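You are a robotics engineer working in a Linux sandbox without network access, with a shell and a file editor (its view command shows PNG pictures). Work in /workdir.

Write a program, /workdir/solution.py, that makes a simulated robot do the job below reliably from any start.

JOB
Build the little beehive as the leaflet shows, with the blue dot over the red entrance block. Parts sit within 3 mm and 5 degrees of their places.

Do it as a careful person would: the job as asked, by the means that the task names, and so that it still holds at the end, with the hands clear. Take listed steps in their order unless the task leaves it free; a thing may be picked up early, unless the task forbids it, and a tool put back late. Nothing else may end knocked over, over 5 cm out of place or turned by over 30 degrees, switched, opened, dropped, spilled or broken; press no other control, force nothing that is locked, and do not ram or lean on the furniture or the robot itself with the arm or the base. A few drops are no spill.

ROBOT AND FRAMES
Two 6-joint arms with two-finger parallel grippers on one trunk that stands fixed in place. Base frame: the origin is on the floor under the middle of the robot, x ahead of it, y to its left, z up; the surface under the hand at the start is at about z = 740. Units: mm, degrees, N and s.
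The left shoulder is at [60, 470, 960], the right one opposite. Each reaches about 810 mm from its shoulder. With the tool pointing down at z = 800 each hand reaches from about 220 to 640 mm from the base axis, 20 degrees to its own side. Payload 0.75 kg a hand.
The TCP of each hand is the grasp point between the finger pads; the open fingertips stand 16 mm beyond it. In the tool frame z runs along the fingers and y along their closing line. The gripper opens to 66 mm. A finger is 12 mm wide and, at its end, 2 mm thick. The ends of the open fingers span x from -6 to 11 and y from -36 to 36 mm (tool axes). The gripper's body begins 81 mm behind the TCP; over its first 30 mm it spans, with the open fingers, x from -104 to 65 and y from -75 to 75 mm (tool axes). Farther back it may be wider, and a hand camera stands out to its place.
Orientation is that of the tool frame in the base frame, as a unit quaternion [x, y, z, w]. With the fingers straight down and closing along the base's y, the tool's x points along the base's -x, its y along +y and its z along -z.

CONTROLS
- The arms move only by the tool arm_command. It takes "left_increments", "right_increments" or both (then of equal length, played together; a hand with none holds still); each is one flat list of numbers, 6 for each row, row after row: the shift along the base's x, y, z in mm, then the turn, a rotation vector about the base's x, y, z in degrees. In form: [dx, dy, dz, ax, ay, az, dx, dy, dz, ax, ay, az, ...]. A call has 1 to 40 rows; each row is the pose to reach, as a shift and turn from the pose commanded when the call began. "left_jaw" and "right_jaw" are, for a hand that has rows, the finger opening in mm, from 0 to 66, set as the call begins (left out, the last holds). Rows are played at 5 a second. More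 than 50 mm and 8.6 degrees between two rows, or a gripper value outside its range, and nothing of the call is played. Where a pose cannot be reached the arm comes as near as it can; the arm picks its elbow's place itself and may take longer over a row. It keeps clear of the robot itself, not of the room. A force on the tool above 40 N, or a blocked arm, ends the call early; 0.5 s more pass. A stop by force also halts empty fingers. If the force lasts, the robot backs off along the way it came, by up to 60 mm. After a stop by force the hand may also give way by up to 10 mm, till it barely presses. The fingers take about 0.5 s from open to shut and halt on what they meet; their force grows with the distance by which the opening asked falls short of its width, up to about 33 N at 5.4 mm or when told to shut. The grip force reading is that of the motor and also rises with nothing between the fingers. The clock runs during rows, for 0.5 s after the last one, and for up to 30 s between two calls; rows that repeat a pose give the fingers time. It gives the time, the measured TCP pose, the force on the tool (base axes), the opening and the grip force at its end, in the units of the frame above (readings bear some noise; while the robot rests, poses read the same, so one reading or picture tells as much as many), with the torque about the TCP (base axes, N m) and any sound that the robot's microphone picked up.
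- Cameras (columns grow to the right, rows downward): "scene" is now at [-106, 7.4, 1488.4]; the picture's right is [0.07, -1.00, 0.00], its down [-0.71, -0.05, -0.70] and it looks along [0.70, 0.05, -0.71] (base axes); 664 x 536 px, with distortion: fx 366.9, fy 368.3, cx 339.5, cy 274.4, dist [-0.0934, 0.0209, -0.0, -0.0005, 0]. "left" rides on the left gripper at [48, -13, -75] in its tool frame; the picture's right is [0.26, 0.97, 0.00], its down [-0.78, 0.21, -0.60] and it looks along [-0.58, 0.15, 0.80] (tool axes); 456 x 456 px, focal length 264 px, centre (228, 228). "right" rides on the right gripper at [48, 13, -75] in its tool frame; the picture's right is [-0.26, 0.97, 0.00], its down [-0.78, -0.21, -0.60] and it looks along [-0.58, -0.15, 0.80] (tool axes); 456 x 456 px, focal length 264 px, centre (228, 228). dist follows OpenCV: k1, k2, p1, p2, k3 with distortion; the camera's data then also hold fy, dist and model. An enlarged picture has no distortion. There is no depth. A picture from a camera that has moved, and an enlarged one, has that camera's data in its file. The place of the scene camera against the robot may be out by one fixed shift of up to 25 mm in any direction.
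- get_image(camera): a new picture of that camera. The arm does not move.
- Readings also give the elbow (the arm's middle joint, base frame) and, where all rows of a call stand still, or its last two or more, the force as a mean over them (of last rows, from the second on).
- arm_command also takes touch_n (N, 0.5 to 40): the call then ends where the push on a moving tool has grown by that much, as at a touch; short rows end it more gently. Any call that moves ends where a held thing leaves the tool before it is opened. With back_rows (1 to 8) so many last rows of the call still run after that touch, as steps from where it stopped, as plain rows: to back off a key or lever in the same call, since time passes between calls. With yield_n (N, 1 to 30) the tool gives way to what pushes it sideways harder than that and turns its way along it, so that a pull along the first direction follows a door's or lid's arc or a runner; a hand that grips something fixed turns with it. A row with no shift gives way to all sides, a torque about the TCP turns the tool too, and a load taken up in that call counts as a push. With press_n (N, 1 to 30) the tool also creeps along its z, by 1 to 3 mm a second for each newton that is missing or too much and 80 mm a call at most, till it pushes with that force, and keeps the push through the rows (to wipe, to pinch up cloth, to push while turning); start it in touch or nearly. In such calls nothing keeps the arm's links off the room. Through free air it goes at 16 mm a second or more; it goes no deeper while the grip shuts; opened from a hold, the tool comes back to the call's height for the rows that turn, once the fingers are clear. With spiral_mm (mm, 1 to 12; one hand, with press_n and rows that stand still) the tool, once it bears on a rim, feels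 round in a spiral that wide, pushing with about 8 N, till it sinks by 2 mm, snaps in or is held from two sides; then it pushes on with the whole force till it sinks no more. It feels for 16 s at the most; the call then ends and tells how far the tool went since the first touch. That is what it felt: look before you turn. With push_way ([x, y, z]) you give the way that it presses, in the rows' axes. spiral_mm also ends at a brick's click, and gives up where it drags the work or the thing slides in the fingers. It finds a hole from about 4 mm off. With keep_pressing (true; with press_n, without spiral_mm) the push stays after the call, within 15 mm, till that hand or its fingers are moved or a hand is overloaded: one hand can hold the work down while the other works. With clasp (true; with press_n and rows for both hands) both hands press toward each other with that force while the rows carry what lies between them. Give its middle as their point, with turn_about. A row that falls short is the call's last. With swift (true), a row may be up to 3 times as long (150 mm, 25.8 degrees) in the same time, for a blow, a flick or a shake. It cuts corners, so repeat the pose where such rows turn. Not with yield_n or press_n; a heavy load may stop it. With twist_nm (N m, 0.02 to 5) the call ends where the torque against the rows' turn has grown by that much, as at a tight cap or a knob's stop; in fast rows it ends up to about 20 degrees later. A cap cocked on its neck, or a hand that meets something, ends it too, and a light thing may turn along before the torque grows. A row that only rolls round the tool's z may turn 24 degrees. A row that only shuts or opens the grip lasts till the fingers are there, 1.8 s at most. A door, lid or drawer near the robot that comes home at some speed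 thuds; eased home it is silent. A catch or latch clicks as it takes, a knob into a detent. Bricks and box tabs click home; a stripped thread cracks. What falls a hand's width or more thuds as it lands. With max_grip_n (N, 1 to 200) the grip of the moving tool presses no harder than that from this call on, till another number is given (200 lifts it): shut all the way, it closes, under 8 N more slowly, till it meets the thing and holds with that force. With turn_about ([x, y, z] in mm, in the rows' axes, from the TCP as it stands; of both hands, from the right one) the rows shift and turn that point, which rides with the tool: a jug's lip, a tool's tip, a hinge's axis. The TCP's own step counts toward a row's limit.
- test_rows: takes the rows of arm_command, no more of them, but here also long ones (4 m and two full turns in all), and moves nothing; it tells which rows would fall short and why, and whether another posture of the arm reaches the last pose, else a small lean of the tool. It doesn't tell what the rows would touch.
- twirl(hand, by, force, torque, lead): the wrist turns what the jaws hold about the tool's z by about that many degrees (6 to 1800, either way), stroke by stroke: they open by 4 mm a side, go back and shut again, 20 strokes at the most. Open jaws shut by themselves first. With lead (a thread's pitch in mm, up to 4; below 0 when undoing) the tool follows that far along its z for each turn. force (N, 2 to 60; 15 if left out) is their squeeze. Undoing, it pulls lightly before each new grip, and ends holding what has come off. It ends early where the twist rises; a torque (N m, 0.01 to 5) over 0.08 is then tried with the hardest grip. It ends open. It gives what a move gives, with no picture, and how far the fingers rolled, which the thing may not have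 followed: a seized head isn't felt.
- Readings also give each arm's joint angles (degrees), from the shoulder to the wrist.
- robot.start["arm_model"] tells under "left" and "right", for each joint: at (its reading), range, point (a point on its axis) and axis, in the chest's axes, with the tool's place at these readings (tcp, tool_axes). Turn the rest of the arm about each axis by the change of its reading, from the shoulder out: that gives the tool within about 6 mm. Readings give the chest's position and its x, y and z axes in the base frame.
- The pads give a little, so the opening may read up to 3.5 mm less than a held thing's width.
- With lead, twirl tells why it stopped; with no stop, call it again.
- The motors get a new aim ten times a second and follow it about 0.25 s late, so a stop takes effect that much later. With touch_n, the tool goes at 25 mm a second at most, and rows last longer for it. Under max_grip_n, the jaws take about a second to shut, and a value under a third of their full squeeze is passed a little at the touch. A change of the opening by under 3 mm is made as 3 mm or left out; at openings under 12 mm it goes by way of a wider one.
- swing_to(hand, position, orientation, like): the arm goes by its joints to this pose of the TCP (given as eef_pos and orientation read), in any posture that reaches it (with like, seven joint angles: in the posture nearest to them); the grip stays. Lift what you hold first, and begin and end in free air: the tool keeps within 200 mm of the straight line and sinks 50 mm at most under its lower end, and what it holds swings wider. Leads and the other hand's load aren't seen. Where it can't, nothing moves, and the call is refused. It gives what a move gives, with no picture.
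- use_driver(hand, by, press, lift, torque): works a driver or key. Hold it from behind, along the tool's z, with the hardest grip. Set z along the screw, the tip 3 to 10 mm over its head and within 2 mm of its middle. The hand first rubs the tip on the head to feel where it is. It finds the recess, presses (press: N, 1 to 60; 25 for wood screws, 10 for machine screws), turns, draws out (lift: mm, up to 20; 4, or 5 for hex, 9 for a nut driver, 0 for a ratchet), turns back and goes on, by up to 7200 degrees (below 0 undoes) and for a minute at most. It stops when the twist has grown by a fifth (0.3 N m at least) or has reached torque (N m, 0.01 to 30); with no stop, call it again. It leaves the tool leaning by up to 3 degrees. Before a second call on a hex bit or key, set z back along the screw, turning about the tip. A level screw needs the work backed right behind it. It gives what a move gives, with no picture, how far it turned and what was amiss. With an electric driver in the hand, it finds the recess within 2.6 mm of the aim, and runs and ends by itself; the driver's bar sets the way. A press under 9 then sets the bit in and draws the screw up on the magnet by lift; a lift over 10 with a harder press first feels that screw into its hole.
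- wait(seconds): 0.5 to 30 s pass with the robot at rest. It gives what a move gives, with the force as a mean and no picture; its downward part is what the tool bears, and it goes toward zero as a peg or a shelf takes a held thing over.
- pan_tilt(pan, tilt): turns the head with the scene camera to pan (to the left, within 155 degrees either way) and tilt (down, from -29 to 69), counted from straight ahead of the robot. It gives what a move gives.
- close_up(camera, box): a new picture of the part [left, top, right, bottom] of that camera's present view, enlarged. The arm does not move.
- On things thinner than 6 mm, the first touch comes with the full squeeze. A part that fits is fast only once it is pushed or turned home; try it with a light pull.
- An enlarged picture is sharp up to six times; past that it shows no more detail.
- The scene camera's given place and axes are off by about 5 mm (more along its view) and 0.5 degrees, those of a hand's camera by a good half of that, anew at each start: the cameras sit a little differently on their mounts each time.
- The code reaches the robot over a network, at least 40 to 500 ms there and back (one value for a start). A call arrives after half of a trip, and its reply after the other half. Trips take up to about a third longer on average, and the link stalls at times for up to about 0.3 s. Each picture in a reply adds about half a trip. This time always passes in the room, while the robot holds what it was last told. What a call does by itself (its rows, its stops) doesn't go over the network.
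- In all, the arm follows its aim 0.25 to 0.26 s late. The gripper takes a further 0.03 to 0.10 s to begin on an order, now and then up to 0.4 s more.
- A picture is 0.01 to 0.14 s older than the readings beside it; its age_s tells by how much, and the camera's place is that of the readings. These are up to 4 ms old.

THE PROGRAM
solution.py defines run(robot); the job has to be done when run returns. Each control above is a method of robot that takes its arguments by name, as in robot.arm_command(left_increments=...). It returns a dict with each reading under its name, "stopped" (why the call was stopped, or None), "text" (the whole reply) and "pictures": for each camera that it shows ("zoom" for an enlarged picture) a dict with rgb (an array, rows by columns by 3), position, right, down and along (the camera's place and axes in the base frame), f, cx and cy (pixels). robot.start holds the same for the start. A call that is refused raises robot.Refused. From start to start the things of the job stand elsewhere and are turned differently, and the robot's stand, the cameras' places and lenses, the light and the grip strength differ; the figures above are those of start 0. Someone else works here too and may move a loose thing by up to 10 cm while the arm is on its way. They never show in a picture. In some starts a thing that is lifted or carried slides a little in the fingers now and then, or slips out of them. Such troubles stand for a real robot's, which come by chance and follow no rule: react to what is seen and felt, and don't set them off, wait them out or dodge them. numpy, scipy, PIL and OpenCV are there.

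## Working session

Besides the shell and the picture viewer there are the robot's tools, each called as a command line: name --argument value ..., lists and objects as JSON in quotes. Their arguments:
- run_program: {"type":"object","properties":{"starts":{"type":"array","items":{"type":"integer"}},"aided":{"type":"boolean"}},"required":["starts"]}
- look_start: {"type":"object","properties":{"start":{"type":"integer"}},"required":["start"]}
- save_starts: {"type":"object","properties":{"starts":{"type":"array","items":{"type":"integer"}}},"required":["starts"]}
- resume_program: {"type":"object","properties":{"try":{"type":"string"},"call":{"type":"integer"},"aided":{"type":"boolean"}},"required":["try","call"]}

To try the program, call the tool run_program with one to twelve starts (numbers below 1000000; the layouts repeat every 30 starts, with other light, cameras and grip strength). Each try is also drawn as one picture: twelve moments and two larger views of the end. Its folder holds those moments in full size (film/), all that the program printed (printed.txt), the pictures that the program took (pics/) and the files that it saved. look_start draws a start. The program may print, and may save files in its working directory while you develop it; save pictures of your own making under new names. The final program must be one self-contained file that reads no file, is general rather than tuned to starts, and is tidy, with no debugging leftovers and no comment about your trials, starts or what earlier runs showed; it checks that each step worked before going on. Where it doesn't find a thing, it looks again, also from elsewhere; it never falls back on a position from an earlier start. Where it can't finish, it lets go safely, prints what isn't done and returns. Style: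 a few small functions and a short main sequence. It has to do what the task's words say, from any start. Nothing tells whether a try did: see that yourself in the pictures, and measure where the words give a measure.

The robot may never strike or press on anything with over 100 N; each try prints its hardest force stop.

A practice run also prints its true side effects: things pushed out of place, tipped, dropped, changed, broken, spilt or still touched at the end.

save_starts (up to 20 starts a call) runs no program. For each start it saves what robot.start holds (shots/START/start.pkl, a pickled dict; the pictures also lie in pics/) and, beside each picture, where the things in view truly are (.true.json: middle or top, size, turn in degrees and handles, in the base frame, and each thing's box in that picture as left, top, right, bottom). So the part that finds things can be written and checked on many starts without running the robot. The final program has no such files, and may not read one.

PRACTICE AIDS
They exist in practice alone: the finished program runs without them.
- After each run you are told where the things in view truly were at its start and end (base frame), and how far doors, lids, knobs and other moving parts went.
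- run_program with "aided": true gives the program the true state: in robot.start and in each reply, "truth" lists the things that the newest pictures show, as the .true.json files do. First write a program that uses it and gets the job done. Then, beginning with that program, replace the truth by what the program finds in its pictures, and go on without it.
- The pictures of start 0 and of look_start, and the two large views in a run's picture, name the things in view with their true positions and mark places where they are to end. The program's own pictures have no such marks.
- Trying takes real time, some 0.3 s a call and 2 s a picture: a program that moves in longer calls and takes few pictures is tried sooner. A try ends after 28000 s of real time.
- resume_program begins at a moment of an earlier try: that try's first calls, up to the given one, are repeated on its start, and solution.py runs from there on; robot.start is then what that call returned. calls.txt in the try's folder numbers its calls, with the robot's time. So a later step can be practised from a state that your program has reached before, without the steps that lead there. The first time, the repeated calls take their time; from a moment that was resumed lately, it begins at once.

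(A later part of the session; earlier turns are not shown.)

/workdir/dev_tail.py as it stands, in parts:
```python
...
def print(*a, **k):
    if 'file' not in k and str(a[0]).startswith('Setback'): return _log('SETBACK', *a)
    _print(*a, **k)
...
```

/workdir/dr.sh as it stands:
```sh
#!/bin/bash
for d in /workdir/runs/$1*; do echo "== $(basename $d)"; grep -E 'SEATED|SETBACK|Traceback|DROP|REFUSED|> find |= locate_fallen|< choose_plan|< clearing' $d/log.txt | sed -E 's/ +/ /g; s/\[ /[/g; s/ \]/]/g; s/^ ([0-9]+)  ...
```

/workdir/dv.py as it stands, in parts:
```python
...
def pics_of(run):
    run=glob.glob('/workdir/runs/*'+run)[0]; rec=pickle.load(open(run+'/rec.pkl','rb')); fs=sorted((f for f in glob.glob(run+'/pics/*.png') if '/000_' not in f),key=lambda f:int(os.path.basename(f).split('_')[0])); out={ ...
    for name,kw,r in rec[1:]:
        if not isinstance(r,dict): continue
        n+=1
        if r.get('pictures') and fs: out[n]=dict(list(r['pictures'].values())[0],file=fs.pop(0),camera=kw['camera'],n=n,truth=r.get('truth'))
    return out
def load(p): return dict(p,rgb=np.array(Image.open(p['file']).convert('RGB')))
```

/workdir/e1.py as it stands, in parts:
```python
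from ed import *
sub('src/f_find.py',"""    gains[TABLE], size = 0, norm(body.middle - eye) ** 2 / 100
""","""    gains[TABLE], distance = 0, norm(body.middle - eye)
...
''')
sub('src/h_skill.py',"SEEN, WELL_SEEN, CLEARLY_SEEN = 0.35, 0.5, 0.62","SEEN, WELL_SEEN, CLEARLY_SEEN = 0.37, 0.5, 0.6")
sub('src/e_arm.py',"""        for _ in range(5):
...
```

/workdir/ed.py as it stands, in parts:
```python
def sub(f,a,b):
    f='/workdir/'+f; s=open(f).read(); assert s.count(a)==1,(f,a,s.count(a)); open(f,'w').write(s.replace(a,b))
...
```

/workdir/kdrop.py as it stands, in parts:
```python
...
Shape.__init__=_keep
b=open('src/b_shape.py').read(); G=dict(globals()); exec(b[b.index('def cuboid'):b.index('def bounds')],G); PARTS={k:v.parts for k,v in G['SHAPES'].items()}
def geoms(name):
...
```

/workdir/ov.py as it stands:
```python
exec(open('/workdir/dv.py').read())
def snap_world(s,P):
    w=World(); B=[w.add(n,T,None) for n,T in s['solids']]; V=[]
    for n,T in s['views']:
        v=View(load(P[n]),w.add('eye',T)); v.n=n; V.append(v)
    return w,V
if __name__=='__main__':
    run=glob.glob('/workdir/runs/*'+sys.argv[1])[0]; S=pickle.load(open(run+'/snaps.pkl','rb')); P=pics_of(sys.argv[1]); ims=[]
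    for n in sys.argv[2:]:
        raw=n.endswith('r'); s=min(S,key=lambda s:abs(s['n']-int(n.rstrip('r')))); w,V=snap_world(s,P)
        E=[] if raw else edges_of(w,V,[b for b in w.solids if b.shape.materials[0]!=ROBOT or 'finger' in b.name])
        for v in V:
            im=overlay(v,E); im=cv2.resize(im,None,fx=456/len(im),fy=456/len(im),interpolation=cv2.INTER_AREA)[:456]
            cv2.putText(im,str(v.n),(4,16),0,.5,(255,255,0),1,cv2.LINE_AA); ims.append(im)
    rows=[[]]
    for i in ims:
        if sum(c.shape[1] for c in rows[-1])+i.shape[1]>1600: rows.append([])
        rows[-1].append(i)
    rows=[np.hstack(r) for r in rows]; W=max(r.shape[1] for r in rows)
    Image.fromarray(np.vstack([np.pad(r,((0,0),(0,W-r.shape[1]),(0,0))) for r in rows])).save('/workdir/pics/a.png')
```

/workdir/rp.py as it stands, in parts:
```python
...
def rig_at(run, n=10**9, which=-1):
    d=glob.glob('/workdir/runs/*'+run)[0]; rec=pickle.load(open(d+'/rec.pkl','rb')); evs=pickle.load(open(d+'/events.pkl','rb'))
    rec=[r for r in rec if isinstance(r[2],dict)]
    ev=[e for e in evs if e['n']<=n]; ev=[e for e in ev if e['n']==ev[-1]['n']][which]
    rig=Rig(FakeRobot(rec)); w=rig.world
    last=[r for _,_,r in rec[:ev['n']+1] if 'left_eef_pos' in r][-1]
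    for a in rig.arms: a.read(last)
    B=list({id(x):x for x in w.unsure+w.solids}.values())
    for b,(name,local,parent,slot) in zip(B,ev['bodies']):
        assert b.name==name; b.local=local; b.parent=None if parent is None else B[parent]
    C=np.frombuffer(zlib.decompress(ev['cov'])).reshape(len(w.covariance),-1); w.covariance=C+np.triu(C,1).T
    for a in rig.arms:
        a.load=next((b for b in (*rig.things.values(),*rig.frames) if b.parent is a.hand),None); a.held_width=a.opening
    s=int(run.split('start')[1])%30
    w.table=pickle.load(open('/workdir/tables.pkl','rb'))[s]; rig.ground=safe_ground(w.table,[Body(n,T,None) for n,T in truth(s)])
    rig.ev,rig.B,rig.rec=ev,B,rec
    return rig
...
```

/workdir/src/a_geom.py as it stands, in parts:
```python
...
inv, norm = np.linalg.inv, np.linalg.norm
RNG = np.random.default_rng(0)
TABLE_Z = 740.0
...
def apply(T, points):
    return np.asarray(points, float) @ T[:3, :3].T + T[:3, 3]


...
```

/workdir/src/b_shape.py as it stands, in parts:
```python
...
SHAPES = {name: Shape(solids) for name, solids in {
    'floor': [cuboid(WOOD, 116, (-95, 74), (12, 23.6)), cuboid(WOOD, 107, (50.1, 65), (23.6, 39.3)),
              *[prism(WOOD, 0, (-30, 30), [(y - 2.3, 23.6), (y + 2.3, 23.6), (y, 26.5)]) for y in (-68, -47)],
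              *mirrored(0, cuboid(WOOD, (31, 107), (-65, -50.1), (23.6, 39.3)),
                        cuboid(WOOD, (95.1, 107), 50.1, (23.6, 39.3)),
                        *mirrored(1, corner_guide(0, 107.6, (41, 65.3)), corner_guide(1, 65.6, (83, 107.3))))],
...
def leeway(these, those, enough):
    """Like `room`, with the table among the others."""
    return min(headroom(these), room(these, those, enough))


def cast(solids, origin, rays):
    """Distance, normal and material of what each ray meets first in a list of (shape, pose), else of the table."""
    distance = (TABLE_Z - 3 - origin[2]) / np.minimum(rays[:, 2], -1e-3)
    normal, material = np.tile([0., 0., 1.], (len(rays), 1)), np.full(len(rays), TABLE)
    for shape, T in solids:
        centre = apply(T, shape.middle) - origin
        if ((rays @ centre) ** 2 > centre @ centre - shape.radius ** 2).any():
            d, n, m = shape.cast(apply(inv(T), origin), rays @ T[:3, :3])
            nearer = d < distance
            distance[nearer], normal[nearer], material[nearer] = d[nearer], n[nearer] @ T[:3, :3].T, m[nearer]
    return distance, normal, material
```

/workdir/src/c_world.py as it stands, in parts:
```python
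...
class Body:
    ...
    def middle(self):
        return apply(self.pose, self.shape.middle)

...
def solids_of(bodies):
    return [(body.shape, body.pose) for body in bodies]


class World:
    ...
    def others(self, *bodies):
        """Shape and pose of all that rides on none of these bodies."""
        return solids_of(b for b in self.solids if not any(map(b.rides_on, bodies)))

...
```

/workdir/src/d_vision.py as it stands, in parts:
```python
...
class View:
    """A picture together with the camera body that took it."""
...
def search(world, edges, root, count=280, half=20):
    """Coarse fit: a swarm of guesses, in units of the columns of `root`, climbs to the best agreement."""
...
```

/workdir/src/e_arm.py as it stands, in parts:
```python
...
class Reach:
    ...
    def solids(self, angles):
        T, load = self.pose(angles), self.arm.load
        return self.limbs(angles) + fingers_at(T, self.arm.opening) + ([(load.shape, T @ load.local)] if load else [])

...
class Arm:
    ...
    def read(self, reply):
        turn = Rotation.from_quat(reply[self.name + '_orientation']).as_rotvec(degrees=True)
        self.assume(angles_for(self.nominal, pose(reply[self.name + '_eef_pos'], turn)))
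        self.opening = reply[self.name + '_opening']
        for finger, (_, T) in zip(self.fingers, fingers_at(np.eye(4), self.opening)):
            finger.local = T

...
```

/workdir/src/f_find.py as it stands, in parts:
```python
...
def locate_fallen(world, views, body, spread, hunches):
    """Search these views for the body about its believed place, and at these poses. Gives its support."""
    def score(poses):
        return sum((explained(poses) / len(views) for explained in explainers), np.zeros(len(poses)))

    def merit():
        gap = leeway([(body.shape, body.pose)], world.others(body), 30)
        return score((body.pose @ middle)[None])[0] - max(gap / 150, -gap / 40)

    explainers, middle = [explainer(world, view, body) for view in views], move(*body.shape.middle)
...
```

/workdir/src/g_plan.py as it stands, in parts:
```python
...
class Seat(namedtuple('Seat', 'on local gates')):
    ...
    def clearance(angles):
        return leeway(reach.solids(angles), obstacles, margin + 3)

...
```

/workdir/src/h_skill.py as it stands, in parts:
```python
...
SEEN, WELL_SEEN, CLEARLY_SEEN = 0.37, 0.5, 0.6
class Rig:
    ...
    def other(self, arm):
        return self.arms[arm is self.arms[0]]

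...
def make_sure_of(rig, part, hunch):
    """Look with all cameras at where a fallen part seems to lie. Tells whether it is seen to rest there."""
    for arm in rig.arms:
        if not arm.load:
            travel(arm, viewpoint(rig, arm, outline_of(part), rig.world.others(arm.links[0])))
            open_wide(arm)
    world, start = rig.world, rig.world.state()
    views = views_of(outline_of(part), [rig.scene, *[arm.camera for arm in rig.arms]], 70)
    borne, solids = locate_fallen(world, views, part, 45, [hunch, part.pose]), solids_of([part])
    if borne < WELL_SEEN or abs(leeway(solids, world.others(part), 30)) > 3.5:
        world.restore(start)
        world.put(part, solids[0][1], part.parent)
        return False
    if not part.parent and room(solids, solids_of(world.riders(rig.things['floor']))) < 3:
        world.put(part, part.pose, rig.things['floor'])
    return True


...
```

```bash
cd /workdir && cat dv.py | head -40; cat ed.py; ./dr.sh 022 60 | cut -c1-130 | head -220
```

```text
import pickle,json,time,sys,os,glob
os.environ['OMP_NUM_THREADS']='1'; os.environ['OPENBLAS_NUM_THREADS']='1'
from PIL import Image
for f in sorted(glob.glob('/workdir/src/?_*.py')): exec(compile(open(f).read(),f,'exec'))
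np.set_printoptions(precision=2,suppress=True,linewidth=170)
def campose(p):
    T=np.eye(4); T[:3,:3]=Rotation.from_matrix(np.array([p['right'],p['down'],p['along']]).T).as_matrix(); T[:3,3]=p['position']; return T
def truth(s):
    th={}
    for c in ['scene','left','right']:
        for t in json.load(open(f'/workdir/shots/{s%30}/pics/000_{c}.true.json'))['things']: th[(t['name'],tuple(t['centre']))]=t
    out=[]
    for t in th.values():
        n=t['name'].split()[-1]; sh=SHAPES[n]; T=move(*t['centre'])@rz(t['yaw'])@move(*-sh.middle); T[2,3]=t['foot_top_z'][0]
        if n=='screen': T=T@move(-4.3,0,0)@ry(4)
        out.append((n,T))
    return out
def overlay(view,edges,k=1):
    im=cv2.resize(view.rgb,None,fx=k,fy=k,interpolation=cv2.INTER_CUBIC).copy()
    for e in edges:
        if e.view is not view: continue
        off,clear=e.measure(3); sup=clear*np.exp(-.5*(off/np.hypot(.9,.45*e.scale))**2)
        for p,a,s in zip((e.pixels()+.5)*k-.5,e.across,sup):
            t=np.array([-a[1],a[0]])*1.5*k
            cv2.line(im,tuple(((p-t)*16).astype(int).tolist()),tuple(((p+t)*16).astype(int).tolist()),(0,255,255) if s>.4 else (255,0,255),1,cv2.LINE_AA,4)
    return im
def sheet(ims,n,out='/workdir/pics/a.png'):
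    w=max(i.shape[1] for i in ims);h=max(i.shape[0] for i in ims)
    im=np.zeros((h*((len(ims)+n-1)//n),w*n,3),np.uint8)
    for k,i in enumerate(ims): im[h*(k//n):h*(k//n)+i.shape[0],w*(k%n):w*(k%n)+i.shape[1]]=i
    Image.fromarray(im).save(out)
def undist(p):
    K=np.array([[p['f'],0,p['cx']-.5],[0,p['fy'],p['cy']-.5],[0,0,1]]); N=K.copy(); N[1,1]=p['f']
    return dict(p,rgb=cv2.undistort(p['rgb'],K,np.array(p['dist']),None,N))
def pics_of(run):
    run=glob.glob('/workdir/runs/*'+run)[0]; rec=pickle.load(open(run+'/rec.pkl','rb')); fs=sorted((f for f in glob.glob(run+'/pics/*.png') if '/000_' not in f),key=lambda f:int(os.path.basename(f).split('_')[0])); out={}; n=0
    for name,kw,r in rec[1:]:
        if not isinstance(r,dict): continue
        n+=1
        if r.get('pictures') and fs: out[n]=dict(list(r['pictures'].values())[0],file=fs.pop(0),camera=kw['camera'],n=n,truth=r.get('truth'))
def sub(f,a,b):
    f='/workdir/'+f; s=open(f).read(); assert s.count(a)==1,(f,a,s.count(a)); open(f,'w').write(s.replace(a,b))
def span(f,a,b,new):
    f='/workdir/'+f; s=open(f).read(); i=s.index(a); j=s.index(b,i) if b else len(s); open(f,'w').write(s[:i]+new+s[j:])
== 022_start150
34 plan 0.2 l 7.2,S0,[4. -61 95]
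68 SEATED box True
70 plan 4.7 r 5.0,S0,[0. -49 92]
87 DROP screen [408 -149 883] [-28 -6.3 96]
89  practice drop.
93 > find screen
94 = lf screen 0.54 [417 -183 769] [-168 -80 -94] TRUE d=[-5.8 -0.1 2.6] yaw -87 tilt 100
101 = lf screen 0.66 [416 -183 772] [-176 -79 -86] TRUE d=[-4.6 -0.8 0.2] yaw -87 tilt 100
101 plan 14 r 15,S-32,[0. 37 12]
115 SEATED screen False
116 > find board
119 plan 4.2 r 5.2,S0,[1.2 37 12]
162 SEATED screen True
164 plan 6.5 r 20,S0,[0. -47 83]
164 plan 4.5 r 20,S0,[0. -47 83]
181 DROP frame [595 -47 1011] [-35 47 -146]
183  practice drop.
187 > find frame
188 = lf frame 0.82 [553 -19 842] [-163 -0.2 -91] TRUE d=[33 69 -1.2] yaw -174 tilt 82
195 = lf frame 0.74 [610 2.1 784] [81 0.1 -174] TRUE d=[-3.2 -2.3 -0.1] yaw -174 tilt 82
195  no hand can bring the frame to its place.
== 022_start154
34 plan 0.2 l 7.2,S0,[4. 61 95]
66 SEATED box True
68 plan 4.1 r 5.0,S0,[0. -49 92]
82 DROP screen [509 -146 949] [-6.3 15 -100]
84  practice drop.
92 > find screen
93 = lf screen 0.37 [475 -289 756] [-3.1 74 -130] TRUE d=[11 -29 -31] yaw 77 tilt 90
102 = lf screen 0.35 [567 -79 794] [-92 19 111] TRUE d=[-60 -263 -50] yaw 77 tilt 90
107 = lf screen 0.35 [512 -93 861] [-179 -10 98] TRUE d=[-59 -283 -59] yaw 77 tilt 90
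108 = lf screen 0.50 [463 -294 755] [-66 76 176] TRUE d=[14 -16 -18] yaw 77 tilt 90
114 = lf screen 0.74 [481 -305 742] [104 -89 -35] TRUE d=[-8.4 -3.1 -0.5] yaw 77 tilt 90
114  no hand can bring the screen to its place.
138 plan 2.1 l 8.0,S0,[0. 0. 98]
153 DROP frame [456 156 947] [-25 0.7 38]
155  practice drop.
161 > find frame
162 = lf frame 0.64 [490 260 842] [114 -24 -108] TRUE d=[-6. -6.5 5.] yaw 71 tilt 112
169 = lf frame 0.72 [485 258 847] [113 -24 -107] TRUE d=[-0.8 -4.3 -0.9] yaw 71 tilt 112
169  no hand can bring the frame to its place.
== 022_start201
34 plan 0.1 l 7.2,S0,[4. -61 95]
65 SEATED box True
67 plan 4.2 r 5.0,S0,[0. -45 112]
85 DROP screen [462 -202 911] [-26 28 -158]
87  practice drop.
96 > find feeder
121 > find screen
123 = lf screen 0.67 [259 -308 811] [-175 -63 -28] TRUE d=[18 2.9 -18] yaw 157 tilt 112
128 = lf screen 0.81 [273 -318 788] [179 68 156] TRUE d=[2.4 12 -1.] yaw 157 tilt 112
128 plan 12 r 11,S-18,[0. 38 12]
146 SEATED screen False
147 > find feeder
166 = lf feeder 0.79 [295 -347 758] [-62 89 92] TRUE d=[1.6 13 -0.6] yaw 117 tilt 90
170 = lf feeder 0.76 [295 -347 757] [-153 89 0.7] TRUE d=[1.7 13 0.4] yaw 117 tilt 90
170 plan 3.1 r 4.9,S0,[-2.3 37 12]
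214 SEATED screen True
216 plan 5.8 l 8.0,S0,[0. 0. 100]
216 plan 4.9 r 20,S0,[0. -47 83]
234 DROP frame [469 -86 922] [-57 24 161]
236  practice drop.
242 > find frame
243 = lf frame 0.73 [476 -89 751] [6.8 22 -97] TRUE d=[-4.1 13 5.9] yaw 82 tilt 24
250 = lf frame 0.79 [471 -88 757] [6.4 22 -98] TRUE d=[1.4 12 -0.3] yaw 82 tilt 24
255 = lf frame 0.78 [471 -88 757] [6.4 22 -98] TRUE d=[1.3 12 -0.3] yaw 82 tilt 24
261 = lf frame 0.79 [471 -88 757] [6.3 22 -98] TRUE d=[1.3 12 -0.3] yaw 82 tilt 24
266 = lf frame 0.78 [471 -88 757] [-6.4 -22 82] TRUE d=[1.3 12 -0.3] yaw 82 tilt 24
267 = lf frame 0.52 [448 -84 787] [7.5 21 -97] TRUE d=[24 7.1 -30] yaw 82 tilt 24
272 = lf frame 0.79 [470 -88 757] [6.4 22 -98] TRUE d=[1.7 12 -0.4] yaw 82 tilt 24
277 = lf frame 0.77 [470 -88 757] [-6.4 -22 82] TRUE d=[1.8 12 -0.6] yaw 82 tilt 24
284 = lf frame 0.65 [471 -90 755] [-6.9 -22 82] TRUE d=[0.6 14 1.5] yaw 82 tilt 24
289 = lf frame 0.76 [471 -88 757] [-6.4 -22 82] TRUE d=[1.2 12 -0.2] yaw 82 tilt 24
294 = lf frame 0.77 [470 -88 757] [-6.3 -22 82] TRUE d=[1.7 12 -0.4] yaw 82 tilt 24
299 = lf frame 0.62 [469 -89 759] [6.1 22 -98] TRUE d=[2.6 12 -2.3] yaw 82 tilt 24
304 = lf frame 0.78 [471 -88 757] [-6.5 -22 82] TRUE d=[1.1 12 0.1] yaw 82 tilt 24
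309 = lf frame 0.77 [470 -88 757] [6.4 22 -98] TRUE d=[1.5 12 -0.4] yaw 82 tilt 24
311 = lf frame 0.56 [471 -87 758] [-6.7 -23 82] TRUE d=[0.8 11 -1.2] yaw 82 tilt 24
316 = lf frame 0.77 [470 -88 757] [6.4 22 -98] TRUE d=[1.5 12 -0.3] yaw 82 tilt 24
321 = lf frame 0.77 [470 -88 757] [6.4 22 -98] TRUE d=[1.4 12 -0.3] yaw 82 tilt 24
323 = lf frame 0.61 [430 -134 800] [-84 36 -104] TRUE d=[-0.2 -12 -1.4] yaw -101 tilt 1
328 = lf frame 0.78 [470 -88 757] [6.4 22 -98] TRUE d=[1.7 12 -0.5] yaw 82 tilt 24
333 = lf frame 0.77 [470 -88 757] [-6.3 -22 82] TRUE d=[1.7 12 -0.5] yaw 82 tilt 24
336 = lf frame 0.48 [464 -235 812] [1.3 5.5 80] TRUE d=[7.5 40 -55] yaw -101 tilt 15
342 = lf frame 0.76 [470 -88 757] [6.4 22 -98] TRUE d=[1.4 12 -0.1] yaw 82 tilt 24
347 = lf frame 0.77 [470 -88 757] [6.4 22 -98] TRUE d=[1.7 12 -0.5] yaw 82 tilt 24
350 = lf frame 0.58 [472 -93 756] [-7.6 -20 82] TRUE d=[0.7 14 0.5] yaw 82 tilt 24
355 = lf frame 0.78 [471 -88 757] [6.5 22 -97] TRUE d=[1.4 12 -0.5] yaw 82 tilt 24
360 = lf frame 0.78 [471 -88 757] [6.4 22 -97] TRUE d=[1.3 12 -0.4] yaw 82 tilt 24
363 = lf frame 0.59 [470 -198 1030] [177 5.2 -100] TRUE d=[5.5 3.9 -171] yaw -101 tilt 15
368 = lf frame 0.43 [619 -167 1032] [40 -57 -3.1] TRUE d=[-110 8.5 -245] yaw -101 tilt 15
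373 = lf frame 0.25 [749 -121 1010] [48 -57 10] TRUE d=[-243 35 -226] yaw -101 tilt 8
375 SETBACK MISSING the frame is nowhere to be seen
== 022_start203
34 plan 0.2 l 7.2,S0,[4. 61 95]
67 SEATED box True
69 plan 4.8 r 5.0,S0,[0. -49 92]
83 DROP screen [514 -254 873] [-1.4 6.8 -106]
85  practice drop.
94 > find screen
95 = lf screen 0.71 [410 -275 804] [90 0. -91] TRUE d=[-2.6 -15 -7.2] yaw -91 tilt 90
102 = lf screen 0.70 [414 -278 797] [89 0.1 -91] TRUE d=[-6.5 -12 -0.1] yaw -91 tilt 90
102 plan 6.0 r 5.0,S0,[0. 49 92]
160 SEATED screen True
162 plan 3.2 r 8.0,S0,[0. 0. 98]
178 DROP frame [508 -22 957] [-5.1 14 -113]
180  practice drop.
185 > find frame
186 = lf frame 0.67 [531 148 863] [85 -56 -2.4] TRUE d=[-4.7 -206 -62] yaw -94 tilt 0
193 = lf frame 0.73 [568 83 761] [-36 0.3 -4.] TRUE d=[-50 -221 0.] yaw -94 tilt 0
198 = lf frame 0.44 [566 102 743] [1. 9.9 -177] TRUE d=[-36 -211 9.6] yaw -94 tilt 0
204 = lf frame 0.72 [529 -95 834] [-179 0.3 86] TRUE d=[-8.1 -12 19] yaw -94 tilt 0
209 = lf frame 0.79 [529 -95 751] [0. -0.1 -93] TRUE d=[-8.5 -12 0.4] yaw -94 tilt 0
209 plan 3.1 r 8.0,S0,[0. 0. 98]
226  the right arm: slip
234 > find frame
235 = lf frame 0.79 [519 -94 760] [1.1 0. -94] TRUE d=[-1.2 -12 -8.8] yaw -94 tilt 0
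241 = lf frame 0.72 [524 -95 752] [0. 0. -94] TRUE d=[-7.3 -11 -0.4] yaw -94 tilt 0
241 plan 3.1 r 8.0,S0,[0. 0. 98]
286 SEATED frame True
288 plan 4.2 r 20,S0,[0. -47 83]
293  the frame is not where it was.
301 > find frame
302 = lf frame 0.68 [500 -135 777] [60 6.8 81] TRUE d=[-26 -8.4 1.4] yaw -94 tilt 0
308 = lf frame 0.51 [462 -158 747] [-22 84 -27] TRUE d=[6.1 14 50] yaw -94 tilt 0
313 = lf frame 0.76 [526 -134 751] [0. 0.2 -93] TRUE d=[-7.8 -13 0.5] yaw -94 tilt 0
313 plan 4.2 r 20,S0,[0. -47 83]
332 DROP frame [524 -136 902] [-0.3 0. -94]
334  practice drop.
342 > find frame
343 = lf frame 0.59 [483 -135 786] [31 6.5 79] TRUE d=[3.5 -12 -26] yaw -93 tilt 0
349 = lf frame 0.77 [523 -174 752] [-0.1 0.1 86] TRUE d=[-7.8 -13 -0.4] yaw -94 tilt 0
349 plan 4.3 r 20,S0,[0. 47 83]
404 SEATED frame True
406 plan 1.8 r 8.0,S0,[0. 0. 98]
420 DROP frame [520 -61 855] [-11 24 -123]
422  practice drop.
426 > find frame
427 = lf frame 0.82 [471 -205 788] [178 -72 155] TRUE d=[-6.4 -13 -1.3] yaw -26 tilt 108
434 = lf frame 0.76 [472 -206 786] [-179 71 -26] TRUE d=[-7.3 -12 -0.] yaw -26 tilt 108
434 plan 6.7 r 8.2,S0,[-9.3 -28 83]
489 SEATED frame True
== 022_start205
34 plan 1.1 l 7.2,S0,[4. -61 95]
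70 SEATED box True
72 plan 5.6 r 5.0,S0,[0. -49 92]
85 DROP screen [446 -181 910] [-38 1.6 131]
87  practice drop.
94 > find screen
95 = lf screen 0.64 [434 -225 779] [53 39 173] TRUE d=[63 -209 -805] yaw 49 tilt 90
102 = lf screen 0.54 [332 -178 746] [165 -84 3.4] TRUE d=[88 -193 -739] yaw 49 tilt 90
107 = lf screen 0.65 [331 -180 745] [160 -85 10] TRUE d=[89 -192 -739] yaw 49 tilt 90
113 = lf screen 0.81 [458 -198 746] [-154 -88 148] TRUE d=[83 -191 -743] yaw 49 tilt 90
113  no hand can bring the screen to its place.
137 plan 6.4 r 20,S0,[0. -47 83]
137 plan 5.1 r 20,S0,[0. -47 83]
155 DROP frame [508 -129 910] [-1.4 4.6 -102]
157  practice drop.
162 > find frame
163 = lf frame 0.70 [578 -108 827] [93 46 174] TRUE d=[-39 -33 -22] yaw -97 tilt 0
169 = lf frame 0.82 [566 -85 751] [-0.1 0.1 82] TRUE d=[-21 -6.1 0.4] yaw -97 tilt 0
169 plan 6.5 r 20,S0,[0. 47 83]
226 SEATED frame True
228 plan 4.6 r 20,S0,[0. -47 83]
240  the right hand missed the frame.
251 plan 4.1 r 20,S0,[0. -47 83]
256  the frame is not where it was.
263 > find frame
264 = lf frame 0.58 [651 -89 775] [43 45 172] TRUE d=[-94 -120 1.7] yaw -97 tilt 0
271 = lf frame 0.25 [553 -70 753] [3. 3.7 -97] TRUE d=[-14 -99 -1.] yaw -97 tilt 0
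276 = lf frame 0.51 [536 -15 837] [-173 -2.6 -96] TRUE d=[-7. -154 16] yaw -97 tilt 0
282 = lf frame 0.35 [512 -113 744] [-150 -89 -37] TRUE d=[-27 -50 58] yaw -97 tilt 0
287 = lf frame 0.39 [561 -98 768] [0.2 -1.4 -97] TRUE d=[-26 -74 -16] yaw -97 tilt 0
288 = lf frame 0.53 [414 -424 885] [-10 -29 -97] TRUE d=[98 150 -126] yaw -97 tilt 0
293 = lf frame 0.60 [517 -92 772] [63 84 56] TRUE d=[-32 -73 28] yaw -97 tilt 0
298 = lf frame 0.29 [556 -179 758] [138 -87 123] TRUE d=[-28 -43 46] yaw -97 tilt 0
300 = lf frame 0.00 [616 -94 803] [94 -87 -102] TRUE d=[-30 -83 0.1] yaw -97 tilt 0
302 = lf frame 0.00 [580 -135 813] [123 -66 166] TRUE d=[-30 -83 0.2] yaw -97 tilt 0
306 = lf frame 0.00 [616 -94 803] [94 -87 -102] TRUE d=[-30 -83 0.1] yaw -97 tilt 0
308 = lf frame 0.48 [552 -164 862] [-92 -43 -6.1] TRUE d=[-24 -58 -57] yaw -97 tilt 0
314 = lf frame 0.75 [554 -165 751] [-0.1 0.1 -97] TRUE d=[-19 -6. 0.6] yaw -97 tilt 0
314 plan 4.0 r 20,S0,[0. -47 83]
331 DROP frame [543 -161 909] [-3. 6.3 -112]
333  practice drop.
341 > find frame
342 = lf frame 0.38 [608 -114 843] [-89 -15 -4.7] TRUE d=[-82 -147 -41] yaw -97 tilt 0
349 = lf frame 0.27 [670 -65 738] [0.4 17 175] TRUE d=[-124 -146 16] yaw -97 tilt 0
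355 = lf frame 0.32 [556 -165 855] [-11 -0.8 -102] TRUE d=[-36 -43 -102] yaw -97 tilt 0
361 = lf frame 0.74 [550 -206 751] [-0.2 0.1 82] TRUE d=[-19 -5.1 0.7] yaw -97 tilt 0
361 plan 4.3 r 20,S0,[0. 47 83]
423 SEATED frame True
425 plan 3.8 r 20,S0,[0. -47 83]
433  the frame is not where it was.
440 > find frame
441 = lf frame 0.65 [636 -21 784] [44 -49 -8.5] TRUE d=[-91 95 29] yaw 83 tilt 0
449 = lf frame 0.74 [543 -17 845] [-177 2.7 83] TRUE d=[-28 61 42] yaw 83 tilt 0
454 = lf frame 0.50 [501 -1.8 786] [-89 -34 -96] TRUE d=[-38 49 50] yaw 83 tilt 0
460 = lf frame 0.43 [546 -281 771] [170 -74 92] TRUE d=[-28 -19 45] yaw -97 tilt 0
465 = lf frame 0.33 [524 -279 751] [89 -81 158] TRUE d=[-20 -20 51] yaw -97 tilt 0
466 = lf frame 0.76 [429 -197 773] [15 40 174] TRUE d=[125 -70 -7.7] yaw -97 tilt 0
471 = lf frame 0.53 [457 -216 745] [-29 -89 22] TRUE d=[117 -40 57] yaw -97 tilt 0
476 = lf frame 0.54 [457 -217 745] [173 -87 -179] TRUE d=[117 -40 59] yaw -97 tilt 0
482 = lf frame 0.43 [500 -142 734] [7.9 32 38] TRUE d=[-2.5 -121 26] yaw -97 tilt 0
== 022_start207
34 plan 0.4 l 7.2,S0,[4. -61 95]
75 SEATED box True
77 plan 3.4 r 5.0,S0,[0. -49 92]
93 DROP screen [461 -89 921] [-51 19 147]
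95  practice drop.
105 > find screen
106 = lf screen 0.71 [267 -154 751] [54 -88 103] TRUE d=[-14 -14 0.2] yaw 113 tilt 90
113 = lf screen 0.75 [267 -154 752] [89 -89 68] TRUE d=[-14 -14 -0.9] yaw 113 tilt 90
113  no hand can bring the screen to its place.
137 plan 3.4 l 8.0,S0,[0. 0. 98]
150 DROP frame [485 51 959] [-3.5 -11 -77]
152  practice drop.
157 > find frame
158 = lf frame 0.69 [228 36 853] [-168 31 -155] TRUE d=[-7.6 -23 -54] yaw 160 tilt 82
164 = lf frame 0.75 [214 10 749] [40 -79 160] TRUE d=[-12 -13 -0.6] yaw 160 tilt 82
```

```bash
cd /workdir && cat > tb.py <<'E'
exec(open('/workdir/dv.py').read())
import re
@cache
def filling(shape):
    points = RNG.uniform(shape.low, shape.high, (1500, 3))
    return points[shape.clearance(points) < 0]
def bur(shape,P,others,tol):
    points=apply(P,filling(shape))
    return np.any([s.clearance(apply(inv(T),points))<-tol for s,T in others]+[points[:,2]<TABLE_Z-3],axis=0).mean()
for d in sorted(glob.glob('/workdir/runs/02[12]*')+glob.glob('/workdir/runs/01[4-7]*')):
    if not os.path.exists(d+'/snaps.pkl'): continue
    sn={s['n']:s for s in pickle.load(open(d+'/snaps.pkl','rb'))}
    last=None
    for l in open(d+'/log.txt'):
        m=re.match(r'\s*(\d+)\s+\d+\s+= locate_fallen (\w+) ([\d.]+) \[(.*?)\] \[(.*?)\]',l)
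        if m and float(m[3])>=0.5 and ',' in m[4]:
            n=int(m[1]); p=np.array(m[5].split(),float)
            if n not in sn: continue
            S=sn[n]['solids']; k=min((k for k,(nm,T) in enumerate(S) if nm==m[2]),key=lambda k:norm(S[k][1][:3,3]-p))
            oth=[(SHAPES[nm],T) for j,(nm,T) in enumerate(S) if j!=k]; sh,P=SHAPES[m[2]],S[k][1]
            t=re.search(r'TRUE d=\[(.*?)\]',l)
            if last is not None and norm(last-p)<3: continue
            last=p
            print(os.path.basename(d),n,m[2],m[3],'gap %.1f'%leeway([(sh,P)],oth,30),'bur %.2f %.2f %.2f'%(bur(sh,P,oth,0),bur(sh,P,oth,1),bur(sh,P,oth,1.5)), t and np.array(t[1].split(),float).round())
E
python tb.py
```

```text
014_start50 62 block 0.74 gap 0.0 bur 0.00 0.00 0.00 [  1. -12.   0.]
014_start50 196 frame 0.70 gap 0.2 bur 0.00 0.00 0.00 [  1. -15.   0.]
014_start50 294 frame 0.63 gap 0.1 bur 0.00 0.00 0.00 [  1. -15.   0.]
014_start50 387 frame 0.69 gap 0.7 bur 0.00 0.00 0.00 [  1. -13.  -1.]
014_start51 67 block 0.70 gap -0.3 bur 0.00 0.00 0.00 [-1. -5. -0.]
014_start51 171 frame 0.71 gap 0.2 bur 0.00 0.00 0.00 [ 0. -4. -0.]
014_start54 65 block 0.73 gap -0.9 bur 0.00 0.00 0.00 [-14.  -8.   1.]
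014_start54 182 frame 0.70 gap -0.5 bur 0.00 0.00 0.00 [-13.  -8.  -0.]
014_start54 300 frame 0.76 gap -0.1 bur 0.00 0.00 0.00 [-14.  -8.   0.]
014_start54 397 frame 0.77 gap -0.3 bur 0.00 0.00 0.00 [-14.  -9.  -0.]
014_start54 483 frame 0.70 gap -0.2 bur 0.00 0.00 0.00 [-14.  -9.  -0.]
014_start54 564 frame 0.74 gap 0.0 bur 0.00 0.00 0.00 [-14.  -8.   0.]
014_start55 154 frame 0.80 gap -0.6 bur 0.00 0.00 0.00 [ -6. -16.   0.]
014_start56 73 block 0.61 gap -0.4 bur 0.01 0.00 0.00 [ 7. -1.  1.]
015_start80 93 box 0.78 gap -1.6 bur 0.00 0.00 0.00 [-17. -19.  -1.]
015_start81 107 box 0.80 gap -1.7 bur 0.00 0.00 0.00 [ -7. -11.  -0.]
015_start83 308 frame 0.69 gap 0.1 bur 0.00 0.00 0.00 [11.  5.  0.]
015_start84 575 roof 0.76 gap -0.4 bur 0.00 0.00 0.00 [-13.  -1.  -0.]
016_start107 280 frame 0.76 gap 0.3 bur 0.00 0.00 0.00 [  3. -15.   0.]
016_start115 515 board 0.85 gap -0.2 bur 0.00 0.00 0.00 [-10.   2.   0.]
017_start132 455 board 0.82 gap -0.4 bur 0.00 0.00 0.00 [-2.  4.  0.]
021_start200 411 frame 0.68 gap 0.7 bur 0.00 0.00 0.00 [ 1. -9. -0.]
021_start201 387 frame 0.76 gap -0.1 bur 0.00 0.00 0.00 [ 7. 11.  0.]
021_start203 200 feeder 0.84 gap -0.1 bur 0.00 0.00 0.00 [ -8. -10.  -0.]
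022_start150 101 screen 0.66 gap -0.6 bur 0.00 0.00 0.00 [-5. -1.  0.]
022_start150 195 frame 0.74 gap -0.0 bur 0.00 0.00 0.00 [-3. -2. -0.]
022_start154 114 screen 0.74 gap -0.2 bur 0.00 0.00 0.00 [-8. -3. -0.]
022_start154 169 frame 0.72 gap 0.2 bur 0.00 0.00 0.00 [-1. -4. -1.]
022_start201 128 screen 0.81 gap 0.5 bur 0.00 0.00 0.00 [ 2. 13. -1.]
022_start201 170 feeder 0.76 gap -0.5 bur 0.00 0.00 0.00 [ 2. 14.  0.]
022_start201 250 frame 0.79 gap -4.0 bur 0.11 0.07 0.07 [ 1. 12. -0.]
022_start203 102 screen 0.70 gap 0.0 bur 0.00 0.00 0.00 [ -6. -12.  -0.]
022_start203 193 frame 0.73 gap -5.9 bur 0.75 0.66 0.58 [ -50. -221.    0.]
022_start203 204 frame 0.72 gap -7.7 bur 0.85 0.39 0.30 [ -8. -12.  20.]
022_start203 209 frame 0.79 gap -0.4 bur 0.92 0.43 0.31 [ -8. -12.   0.]
022_start203 241 frame 0.72 gap -2.8 bur 0.75 0.31 0.23 [ -7. -12.  -0.]
022_start203 308 frame 0.51 gap -8.9 bur 0.90 0.71 0.59 [ 6. 14. 50.]
022_start203 313 frame 0.76 gap -0.7 bur 0.88 0.42 0.32 [ -8. -13.   0.]
022_start203 349 frame 0.77 gap -0.4 bur 0.94 0.43 0.31 [ -8. -13.  -0.]
022_start203 434 frame 0.76 gap -3.2 bur 0.01 0.00 0.00 [ -7. -13.  -0.]
022_start205 102 screen 0.54 gap -7.8 bur 0.62 0.43 0.32 [  88. -193. -739.]
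022_start205 107 screen 0.65 gap -7.2 bur 0.54 0.35 0.27 [  89. -192. -739.]
022_start205 113 screen 0.81 gap -2.6 bur 0.82 0.51 0.34 [  84. -191. -743.]
022_start205 169 frame 0.82 gap -0.8 bur 0.93 0.43 0.31 [-21.  -6.   0.]
022_start205 276 frame 0.51 gap -5.9 bur 0.80 0.66 0.57 [  -7. -154.   16.]
022_start205 293 frame 0.60 gap -8.7 bur 0.13 0.08 0.07 [-33. -73.  29.]
022_start205 314 frame 0.75 gap -0.7 bur 0.92 0.43 0.31 [-20.  -6.   1.]
022_start205 361 frame 0.74 gap -0.8 bur 0.87 0.44 0.32 [-20.  -5.   1.]
022_start205 449 frame 0.74 gap -6.0 bur 0.89 0.72 0.65 [-28.  62.  42.]
022_start205 454 frame 0.50 gap -5.4 bur 0.51 0.42 0.35 [-39.  50.  50.]
022_start205 471 frame 0.53 gap -4.7 bur 0.59 0.44 0.32 [117. -40.  58.]
022_start205 507 frame 0.58 gap -6.8 bur 0.71 0.51 0.36 [ 110. -114.   59.]
022_start205 528 frame 0.53 gap -11.9 bur 0.50 0.36 0.30 [111. -44.  62.]
022_start205 540 frame 0.52 gap -9.9 bur 0.89 0.73 0.66 [-12. -22.  56.]
022_start205 545 frame 0.67 gap -7.9 bur 0.74 0.59 0.53 [-10. -10.  62.]
022_start205 554 frame 0.73 gap -0.6 bur 0.90 0.43 0.31 [-21.  -5.   0.]
022_start205 592 frame 0.72 gap 0.1 bur 0.00 0.00 0.00 [-20.  -6.  -0.]
022_start207 113 screen 0.75 gap 0.7 bur 0.00 0.00 0.00 [-14. -15.  -1.]
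022_start207 164 frame 0.75 gap -1.2 bur 0.00 0.00 0.00 [-12. -14.  -1.]
022_start207 250 frame 0.76 gap -2.0 bur 0.41 0.24 0.18 [-4. 17. -1.]
022_start207 329 frame 0.71 gap -0.3 bur 0.00 0.00 0.00 [-12. -15.  -0.]
022_start209 105 screen 0.72 gap -9.6 bur 0.83 0.68 0.61 [ -60.  359. -745.]
022_start209 110 screen 0.68 gap -6.0 bur 0.99 0.89 0.84 [ -60.  357. -745.]
022_start209 116 screen 0.56 gap -12.7 bur 0.75 0.62 0.55 [ -60.  388. -746.]
022_start209 121 screen 0.53 gap -6.7 bur 0.89 0.73 0.64 [ -56.  361. -748.]
022_start209 183 screen 0.68 gap -6.0 bur 0.99 0.97 0.96 [ -55.  354. -744.]
022_start209 188 screen 0.73 gap -6.0 bur 0.99 0.99 0.98 [ -55.  356. -744.]
022_start209 197 screen 0.70 gap -8.7 bur 0.80 0.65 0.59 [ -63.  355. -751.]
022_start209 202 screen 0.66 gap -6.0 bur 0.91 0.80 0.74 [ -59.  354. -743.]
022_start209 223 screen 0.66 gap -4.4 bur 0.82 0.45 0.32 [ -57.  361. -751.]
022_start209 228 screen 0.63 gap -5.3 bur 0.89 0.57 0.42 [ -60.  360. -749.]
022_start211 103 screen 0.65 gap -0.2 bur 0.00 0.00 0.00 [ -9. -12.  -1.]
022_start211 131 frame 0.74 gap 0.2 bur 0.00 0.00 0.00 [ -8. -12.  -0.]
022_start211 218 frame 0.73 gap 0.2 bur 0.00 0.00 0.00 [ -8. -12.  -0.]
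022_start211 310 frame 0.76 gap -0.6 bur 0.00 0.00 0.00 [ -9. -12.  -1.]
```

```bash
cd /workdir && ./dr.sh 022_start207 60 | tail -22 | cut -c1-150; python ov.py 022_start207 250
```

```text
152  practice drop.
157 > find frame
158 = lf frame 0.69 [228 36 853] [-168 31 -155] TRUE d=[-7.6 -23 -54] yaw 160 tilt 82
164 = lf frame 0.75 [214 10 749] [40 -79 160] TRUE d=[-12 -13 -0.6] yaw 160 tilt 82
164 plan 7.8 r 8.2,S0,[-3.1 53 83]
220 SEATED frame True
222 plan 1.6 l 8.0,S0,[0. 0. 98]
236 DROP frame [495 -5.1 879] [-10 -18 -76]
238  practice drop.
243 > find frame
244 = lf frame 0.81 [480 -129 754] [0.5 -8.1 -104] TRUE d=[-3.6 16 -2.2] yaw -105 tilt 0
250 = lf frame 0.76 [480 -130 753] [-0.1 8.3 75] TRUE d=[-4.4 17 -0.9] yaw -105 tilt 0
250 plan 9.7 r 12,S0,[-0. 43 45]
300 SEATED frame True
302 plan 2.7 l 8.0,S0,[0. 0. 98]
316 DROP frame [497 -37 890] [-22 -26 -53]
318  practice drop.
322 > find frame
323 = lf frame 0.56 [244 -5. 798] [-59 72 -110] TRUE d=[13 -20 -39] yaw 65 tilt 86
329 = lf frame 0.71 [268 -10 763] [-66 79 -114] TRUE d=[-11 -15 -0.4] yaw 65 tilt 86
329 plan 6.7 r 8.2,S0,[3.1 -53 83]
383 SEATED frame True
```

View /workdir/pics/a.png

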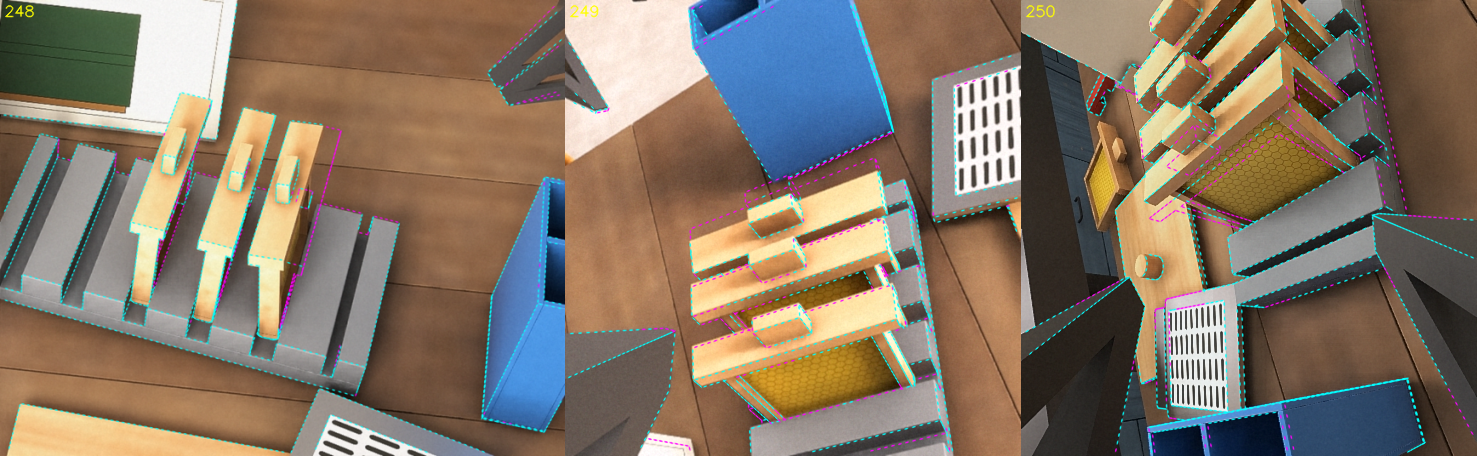

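```bash
cd /workdir && mkdir -p old/src22 && cp src/* old/src22/ && python - <<'E'
from ed import *
sub('src/b_shape.py','''def cast(solids, origin, rays):''','''@cache
def filling(shape):
    points = RNG.uniform(shape.low, shape.high, (1500, 3))
    return points[shape.clearance(points) < 0][:300]


def buried(shape, T, those):
    """The share of a shape at pose T that lies inside the table or a list of (shape, pose)."""
    points = apply(T, filling(shape))
    inside = [other.clearance(apply(inv(U), points)) < -0.5 for other, U in those]
    return np.any([points[:, 2] < TABLE_Z - 3, *inside], axis=0).mean()


def cast(solids, origin, rays):''')
sub('src/f_find.py','''        gap = leeway([(body.shape, body.pose)], world.others(body), 30)
        return score((body.pose @ middle)[None])[0] - max(gap / 150, -gap / 40)
''','''        others = world.others(body)
        gap = leeway([(body.shape, body.pose)], others, 30)
        return score((body.pose @ middle)[None])[0] - max(gap / 150, -gap / 60) - buried(body.shape, body.pose, others)
''')
sub('src/h_skill.py','''    borne, solids = locate_fallen(world, views, part, 45, [hunch, part.pose]), solids_of([part])
    if borne < WELL_SEEN or abs(leeway(solids, world.others(part), 30)) > 3.5:
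''','''    borne, solids, others = locate_fallen(world, views, part, 45, [hunch, part.pose]), solids_of([part]), world.others(part)
    if borne < WELL_SEEN or buried(*solids[0], others) > 0.2 or not -7 < leeway(solids, others, 30) < 3.5:
''')
E
sed -n 40,60p dv.py; head -40 fr4.py
```

```text
        if r.get('pictures') and fs: out[n]=dict(list(r['pictures'].values())[0],file=fs.pop(0),camera=kw['camera'],n=n,truth=r.get('truth'))
    return out
def load(p): return dict(p,rgb=np.array(Image.open(p['file']).convert('RGB')))
__name__='x'
exec(open('fr.py').read())
N=move(60,470,960)
for run in ('runs/010_start4','runs/010_start9'):
    L=pickle.load(open(run+'/exp.pkl','rb')); tags=np.array([l[0] for l in L]); C,Q,J=(np.array([l[k] for l in L]) for k in (1,2,3))
    iA=np.flatnonzero(tags=='A'); iB=np.flatnonzero(tags=='B')
    for t,m in [('Aup',iA[3:36]),('Bup',iB[9:18])]+[(t,np.flatnonzero(tags==t)[1:]) for t in ('C2','C8','D1','D2','E0.2','E0.4')]:
        off=(C-Q)[m].mean(0); E=[]
        for c,q in zip(C[m],Q[m]):
            A,B=link_poses(N,c-off)[-1],link_poses(N,q)[-1]; R=rz(-c[0])[:3,:3]
            E.append(np.r_[R@(B-A)[:3,3],R@twist(B@inv(A))[3:]])
        E=np.array(E); print(t.ljust(5),E.std(0),'lag1',((E[1:]*E[:-1]).mean(0)/E.var(0)))
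```

```bash
cd /workdir && cat > tlf.py <<'E'
exec(open('/workdir/rp.py').read())
def replay(run,n,reps=2):
    P=pics_of(run)
    for k in range(reps):
        rig=rig_at(run,n,0); evs=pickle.load(open(glob.glob('/workdir/runs/*'+run)[0]+'/events.pkl','rb'))
        j=[e['fn'] for e in evs if e['n']==rig.ev['n']].index('locate_fallen'); rig=rig_at(run,n,j); ev=rig.ev
        rig.world.table=ev['table']; body=rig.B[ev['body']]
        views=[View(load(P[m]),rig.B[c]) for m,c in ev['views']]
        t=time.process_time(); r=locate_fallen(rig.world,views,body,*ev['args'])
        tr=ev['truth']['things'] if isinstance(ev['truth'],dict) else ev['truth']
        c=[t for t in tr if t['name'].endswith(body.name)]
        c=max(c,key=lambda t:min([norm(np.array(t['centre'])-f.middle) for f in rig.frames if f is not body])+t['tilt']) if c else None
        o=rig.world.others(body)
        print(run,n,body.name,len(views),'old %.2f new %.2f'%(ev['result'],r),'bur %.2f gap %.1f'%(buried(body.shape,body.pose,o),leeway(solids_of([body]),o,30)),body.middle.round(),c and (np.round(c['centre']),c['tilt']),'%.0fs'%(time.process_time()-t),flush=True)
for a in sys.argv[1:]:
    run,n=a.split(':'); replay(run,int(n))
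E
(python tlf.py 022_start203:186 022_start203:193 022_start205:163 022_start205:169 022_start201:243 022_start201:250 > o1.txt 2>&1 &) ; python tlf.py 022_start207:244 022_start207:250 022_start207:158 022_start207:323 022_start203:427 022_start150:188 > o2.txt 2>&1; sleep 20; cat o1.txt o2.txt
```

```text
022_start203 186 frame 1 old 0.67 new 0.55 bur 0.06 gap -3.2 [488. -86. 858.] (array([230., -52., 752.]), 80) 10s
022_start203 186 frame 1 old 0.67 new 0.72 bur 0.00 gap 3.5 [464. 116. 908.] (array([230., -52., 752.]), 80) 10s
022_start203 193 frame 3 old 0.73 new 0.26 bur 0.26 gap -7.1 [517.  71. 810.] (array([230., -52., 752.]), 80) 28s
022_start203 193 frame 3 old 0.73 new 0.23 bur 0.06 gap -5.6 [506. 109. 787.] (array([230., -52., 752.]), 80) 27s
022_start205 163 frame 1 old 0.70 new 0.65 bur 0.06 gap -3.5 [ 529. -165.  844.] (array([ 234., -159.,  772.]), 56) 10s
022_start205 163 frame 1 old 0.70 new 0.45 bur 0.00 gap 4.0 [625. -58. 831.] (array([ 234., -159.,  772.]), 56) 11s
022_start205 169 frame 3 old 0.82 new 0.83 bur 0.72 gap -0.9 [566. -86. 803.] (array([ 220., -151.,  735.]), 21) 30s
022_start205 169 frame 3 old 0.82 new 0.79 bur 0.48 gap -8.0 [566. -84. 783.] (array([ 220., -151.,  735.]), 21) 27s
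022_start201 243 frame 1 old 0.73 new 0.69 bur 0.03 gap -4.0 [ 456. -106.  812.] (array([464., -95., 804.]), 24) 13s
022_start201 243 frame 1 old 0.73 new 0.70 bur 0.03 gap -4.1 [ 457. -106.  810.] (array([464., -95., 804.]), 24) 12s
022_start207 244 frame 1 old 0.81 new 0.84 bur 0.19 gap -10.1 [ 503. -127.  783.] (array([236.,  86., 748.]), 87) 10s
022_start207 244 frame 1 old 0.81 new 0.68 bur 0.00 gap -2.5 [ 462. -109.  841.] (array([236.,  86., 748.]), 87) 10s
022_start207 250 frame 3 old 0.76 new 0.76 bur 0.33 gap -1.9 [ 482. -123.  804.] (array([236.,  86., 748.]), 87) 29s
022_start207 250 frame 3 old 0.76 new 0.76 bur 0.34 gap -1.9 [ 482. -123.  804.] (array([236.,  86., 748.]), 87) 29s
022_start207 158 frame 1 old 0.69 new 0.83 bur 0.23 gap -3.8 [ 481. -123.  806.] (array([249.,  15., 756.]), 82) 10s
022_start207 158 frame 1 old 0.69 new 0.84 bur 0.15 gap -6.0 [ 500. -126.  787.] (array([249.,  15., 756.]), 82) 10s
022_start207 323 frame 1 old 0.56 new 0.54 bur 0.00 gap 8.4 [266. -45. 810.] (array([236.,  86., 748.]), 87) 11s
022_start207 323 frame 1 old 0.56 new 0.63 bur 0.00 gap -0.9 [303. -49. 767.] (array([236.,  86., 748.]), 87) 11s
022_start203 427 frame 1 old 0.82 new 0.82 bur 0.02 gap -2.3 [ 429. -184.  772.] (array([222., -52., 750.]), 79) 13s
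022_start203 427 frame 1 old 0.82 new 0.82 bur 0.02 gap -2.4 [ 428. -184.  772.] (array([222., -52., 750.]), 79) 13s
022_start150 188 frame 1 old 0.82 new 0.74 bur 0.00 gap -2.9 [589. -88. 865.] (array([602.,  50., 792.]), 82) 11s
022_start150 188 frame 1 old 0.82 new 0.79 bur 0.00 gap -1.7 [567.  24. 825.] (array([602.,  50., 792.]), 82) 11s
```

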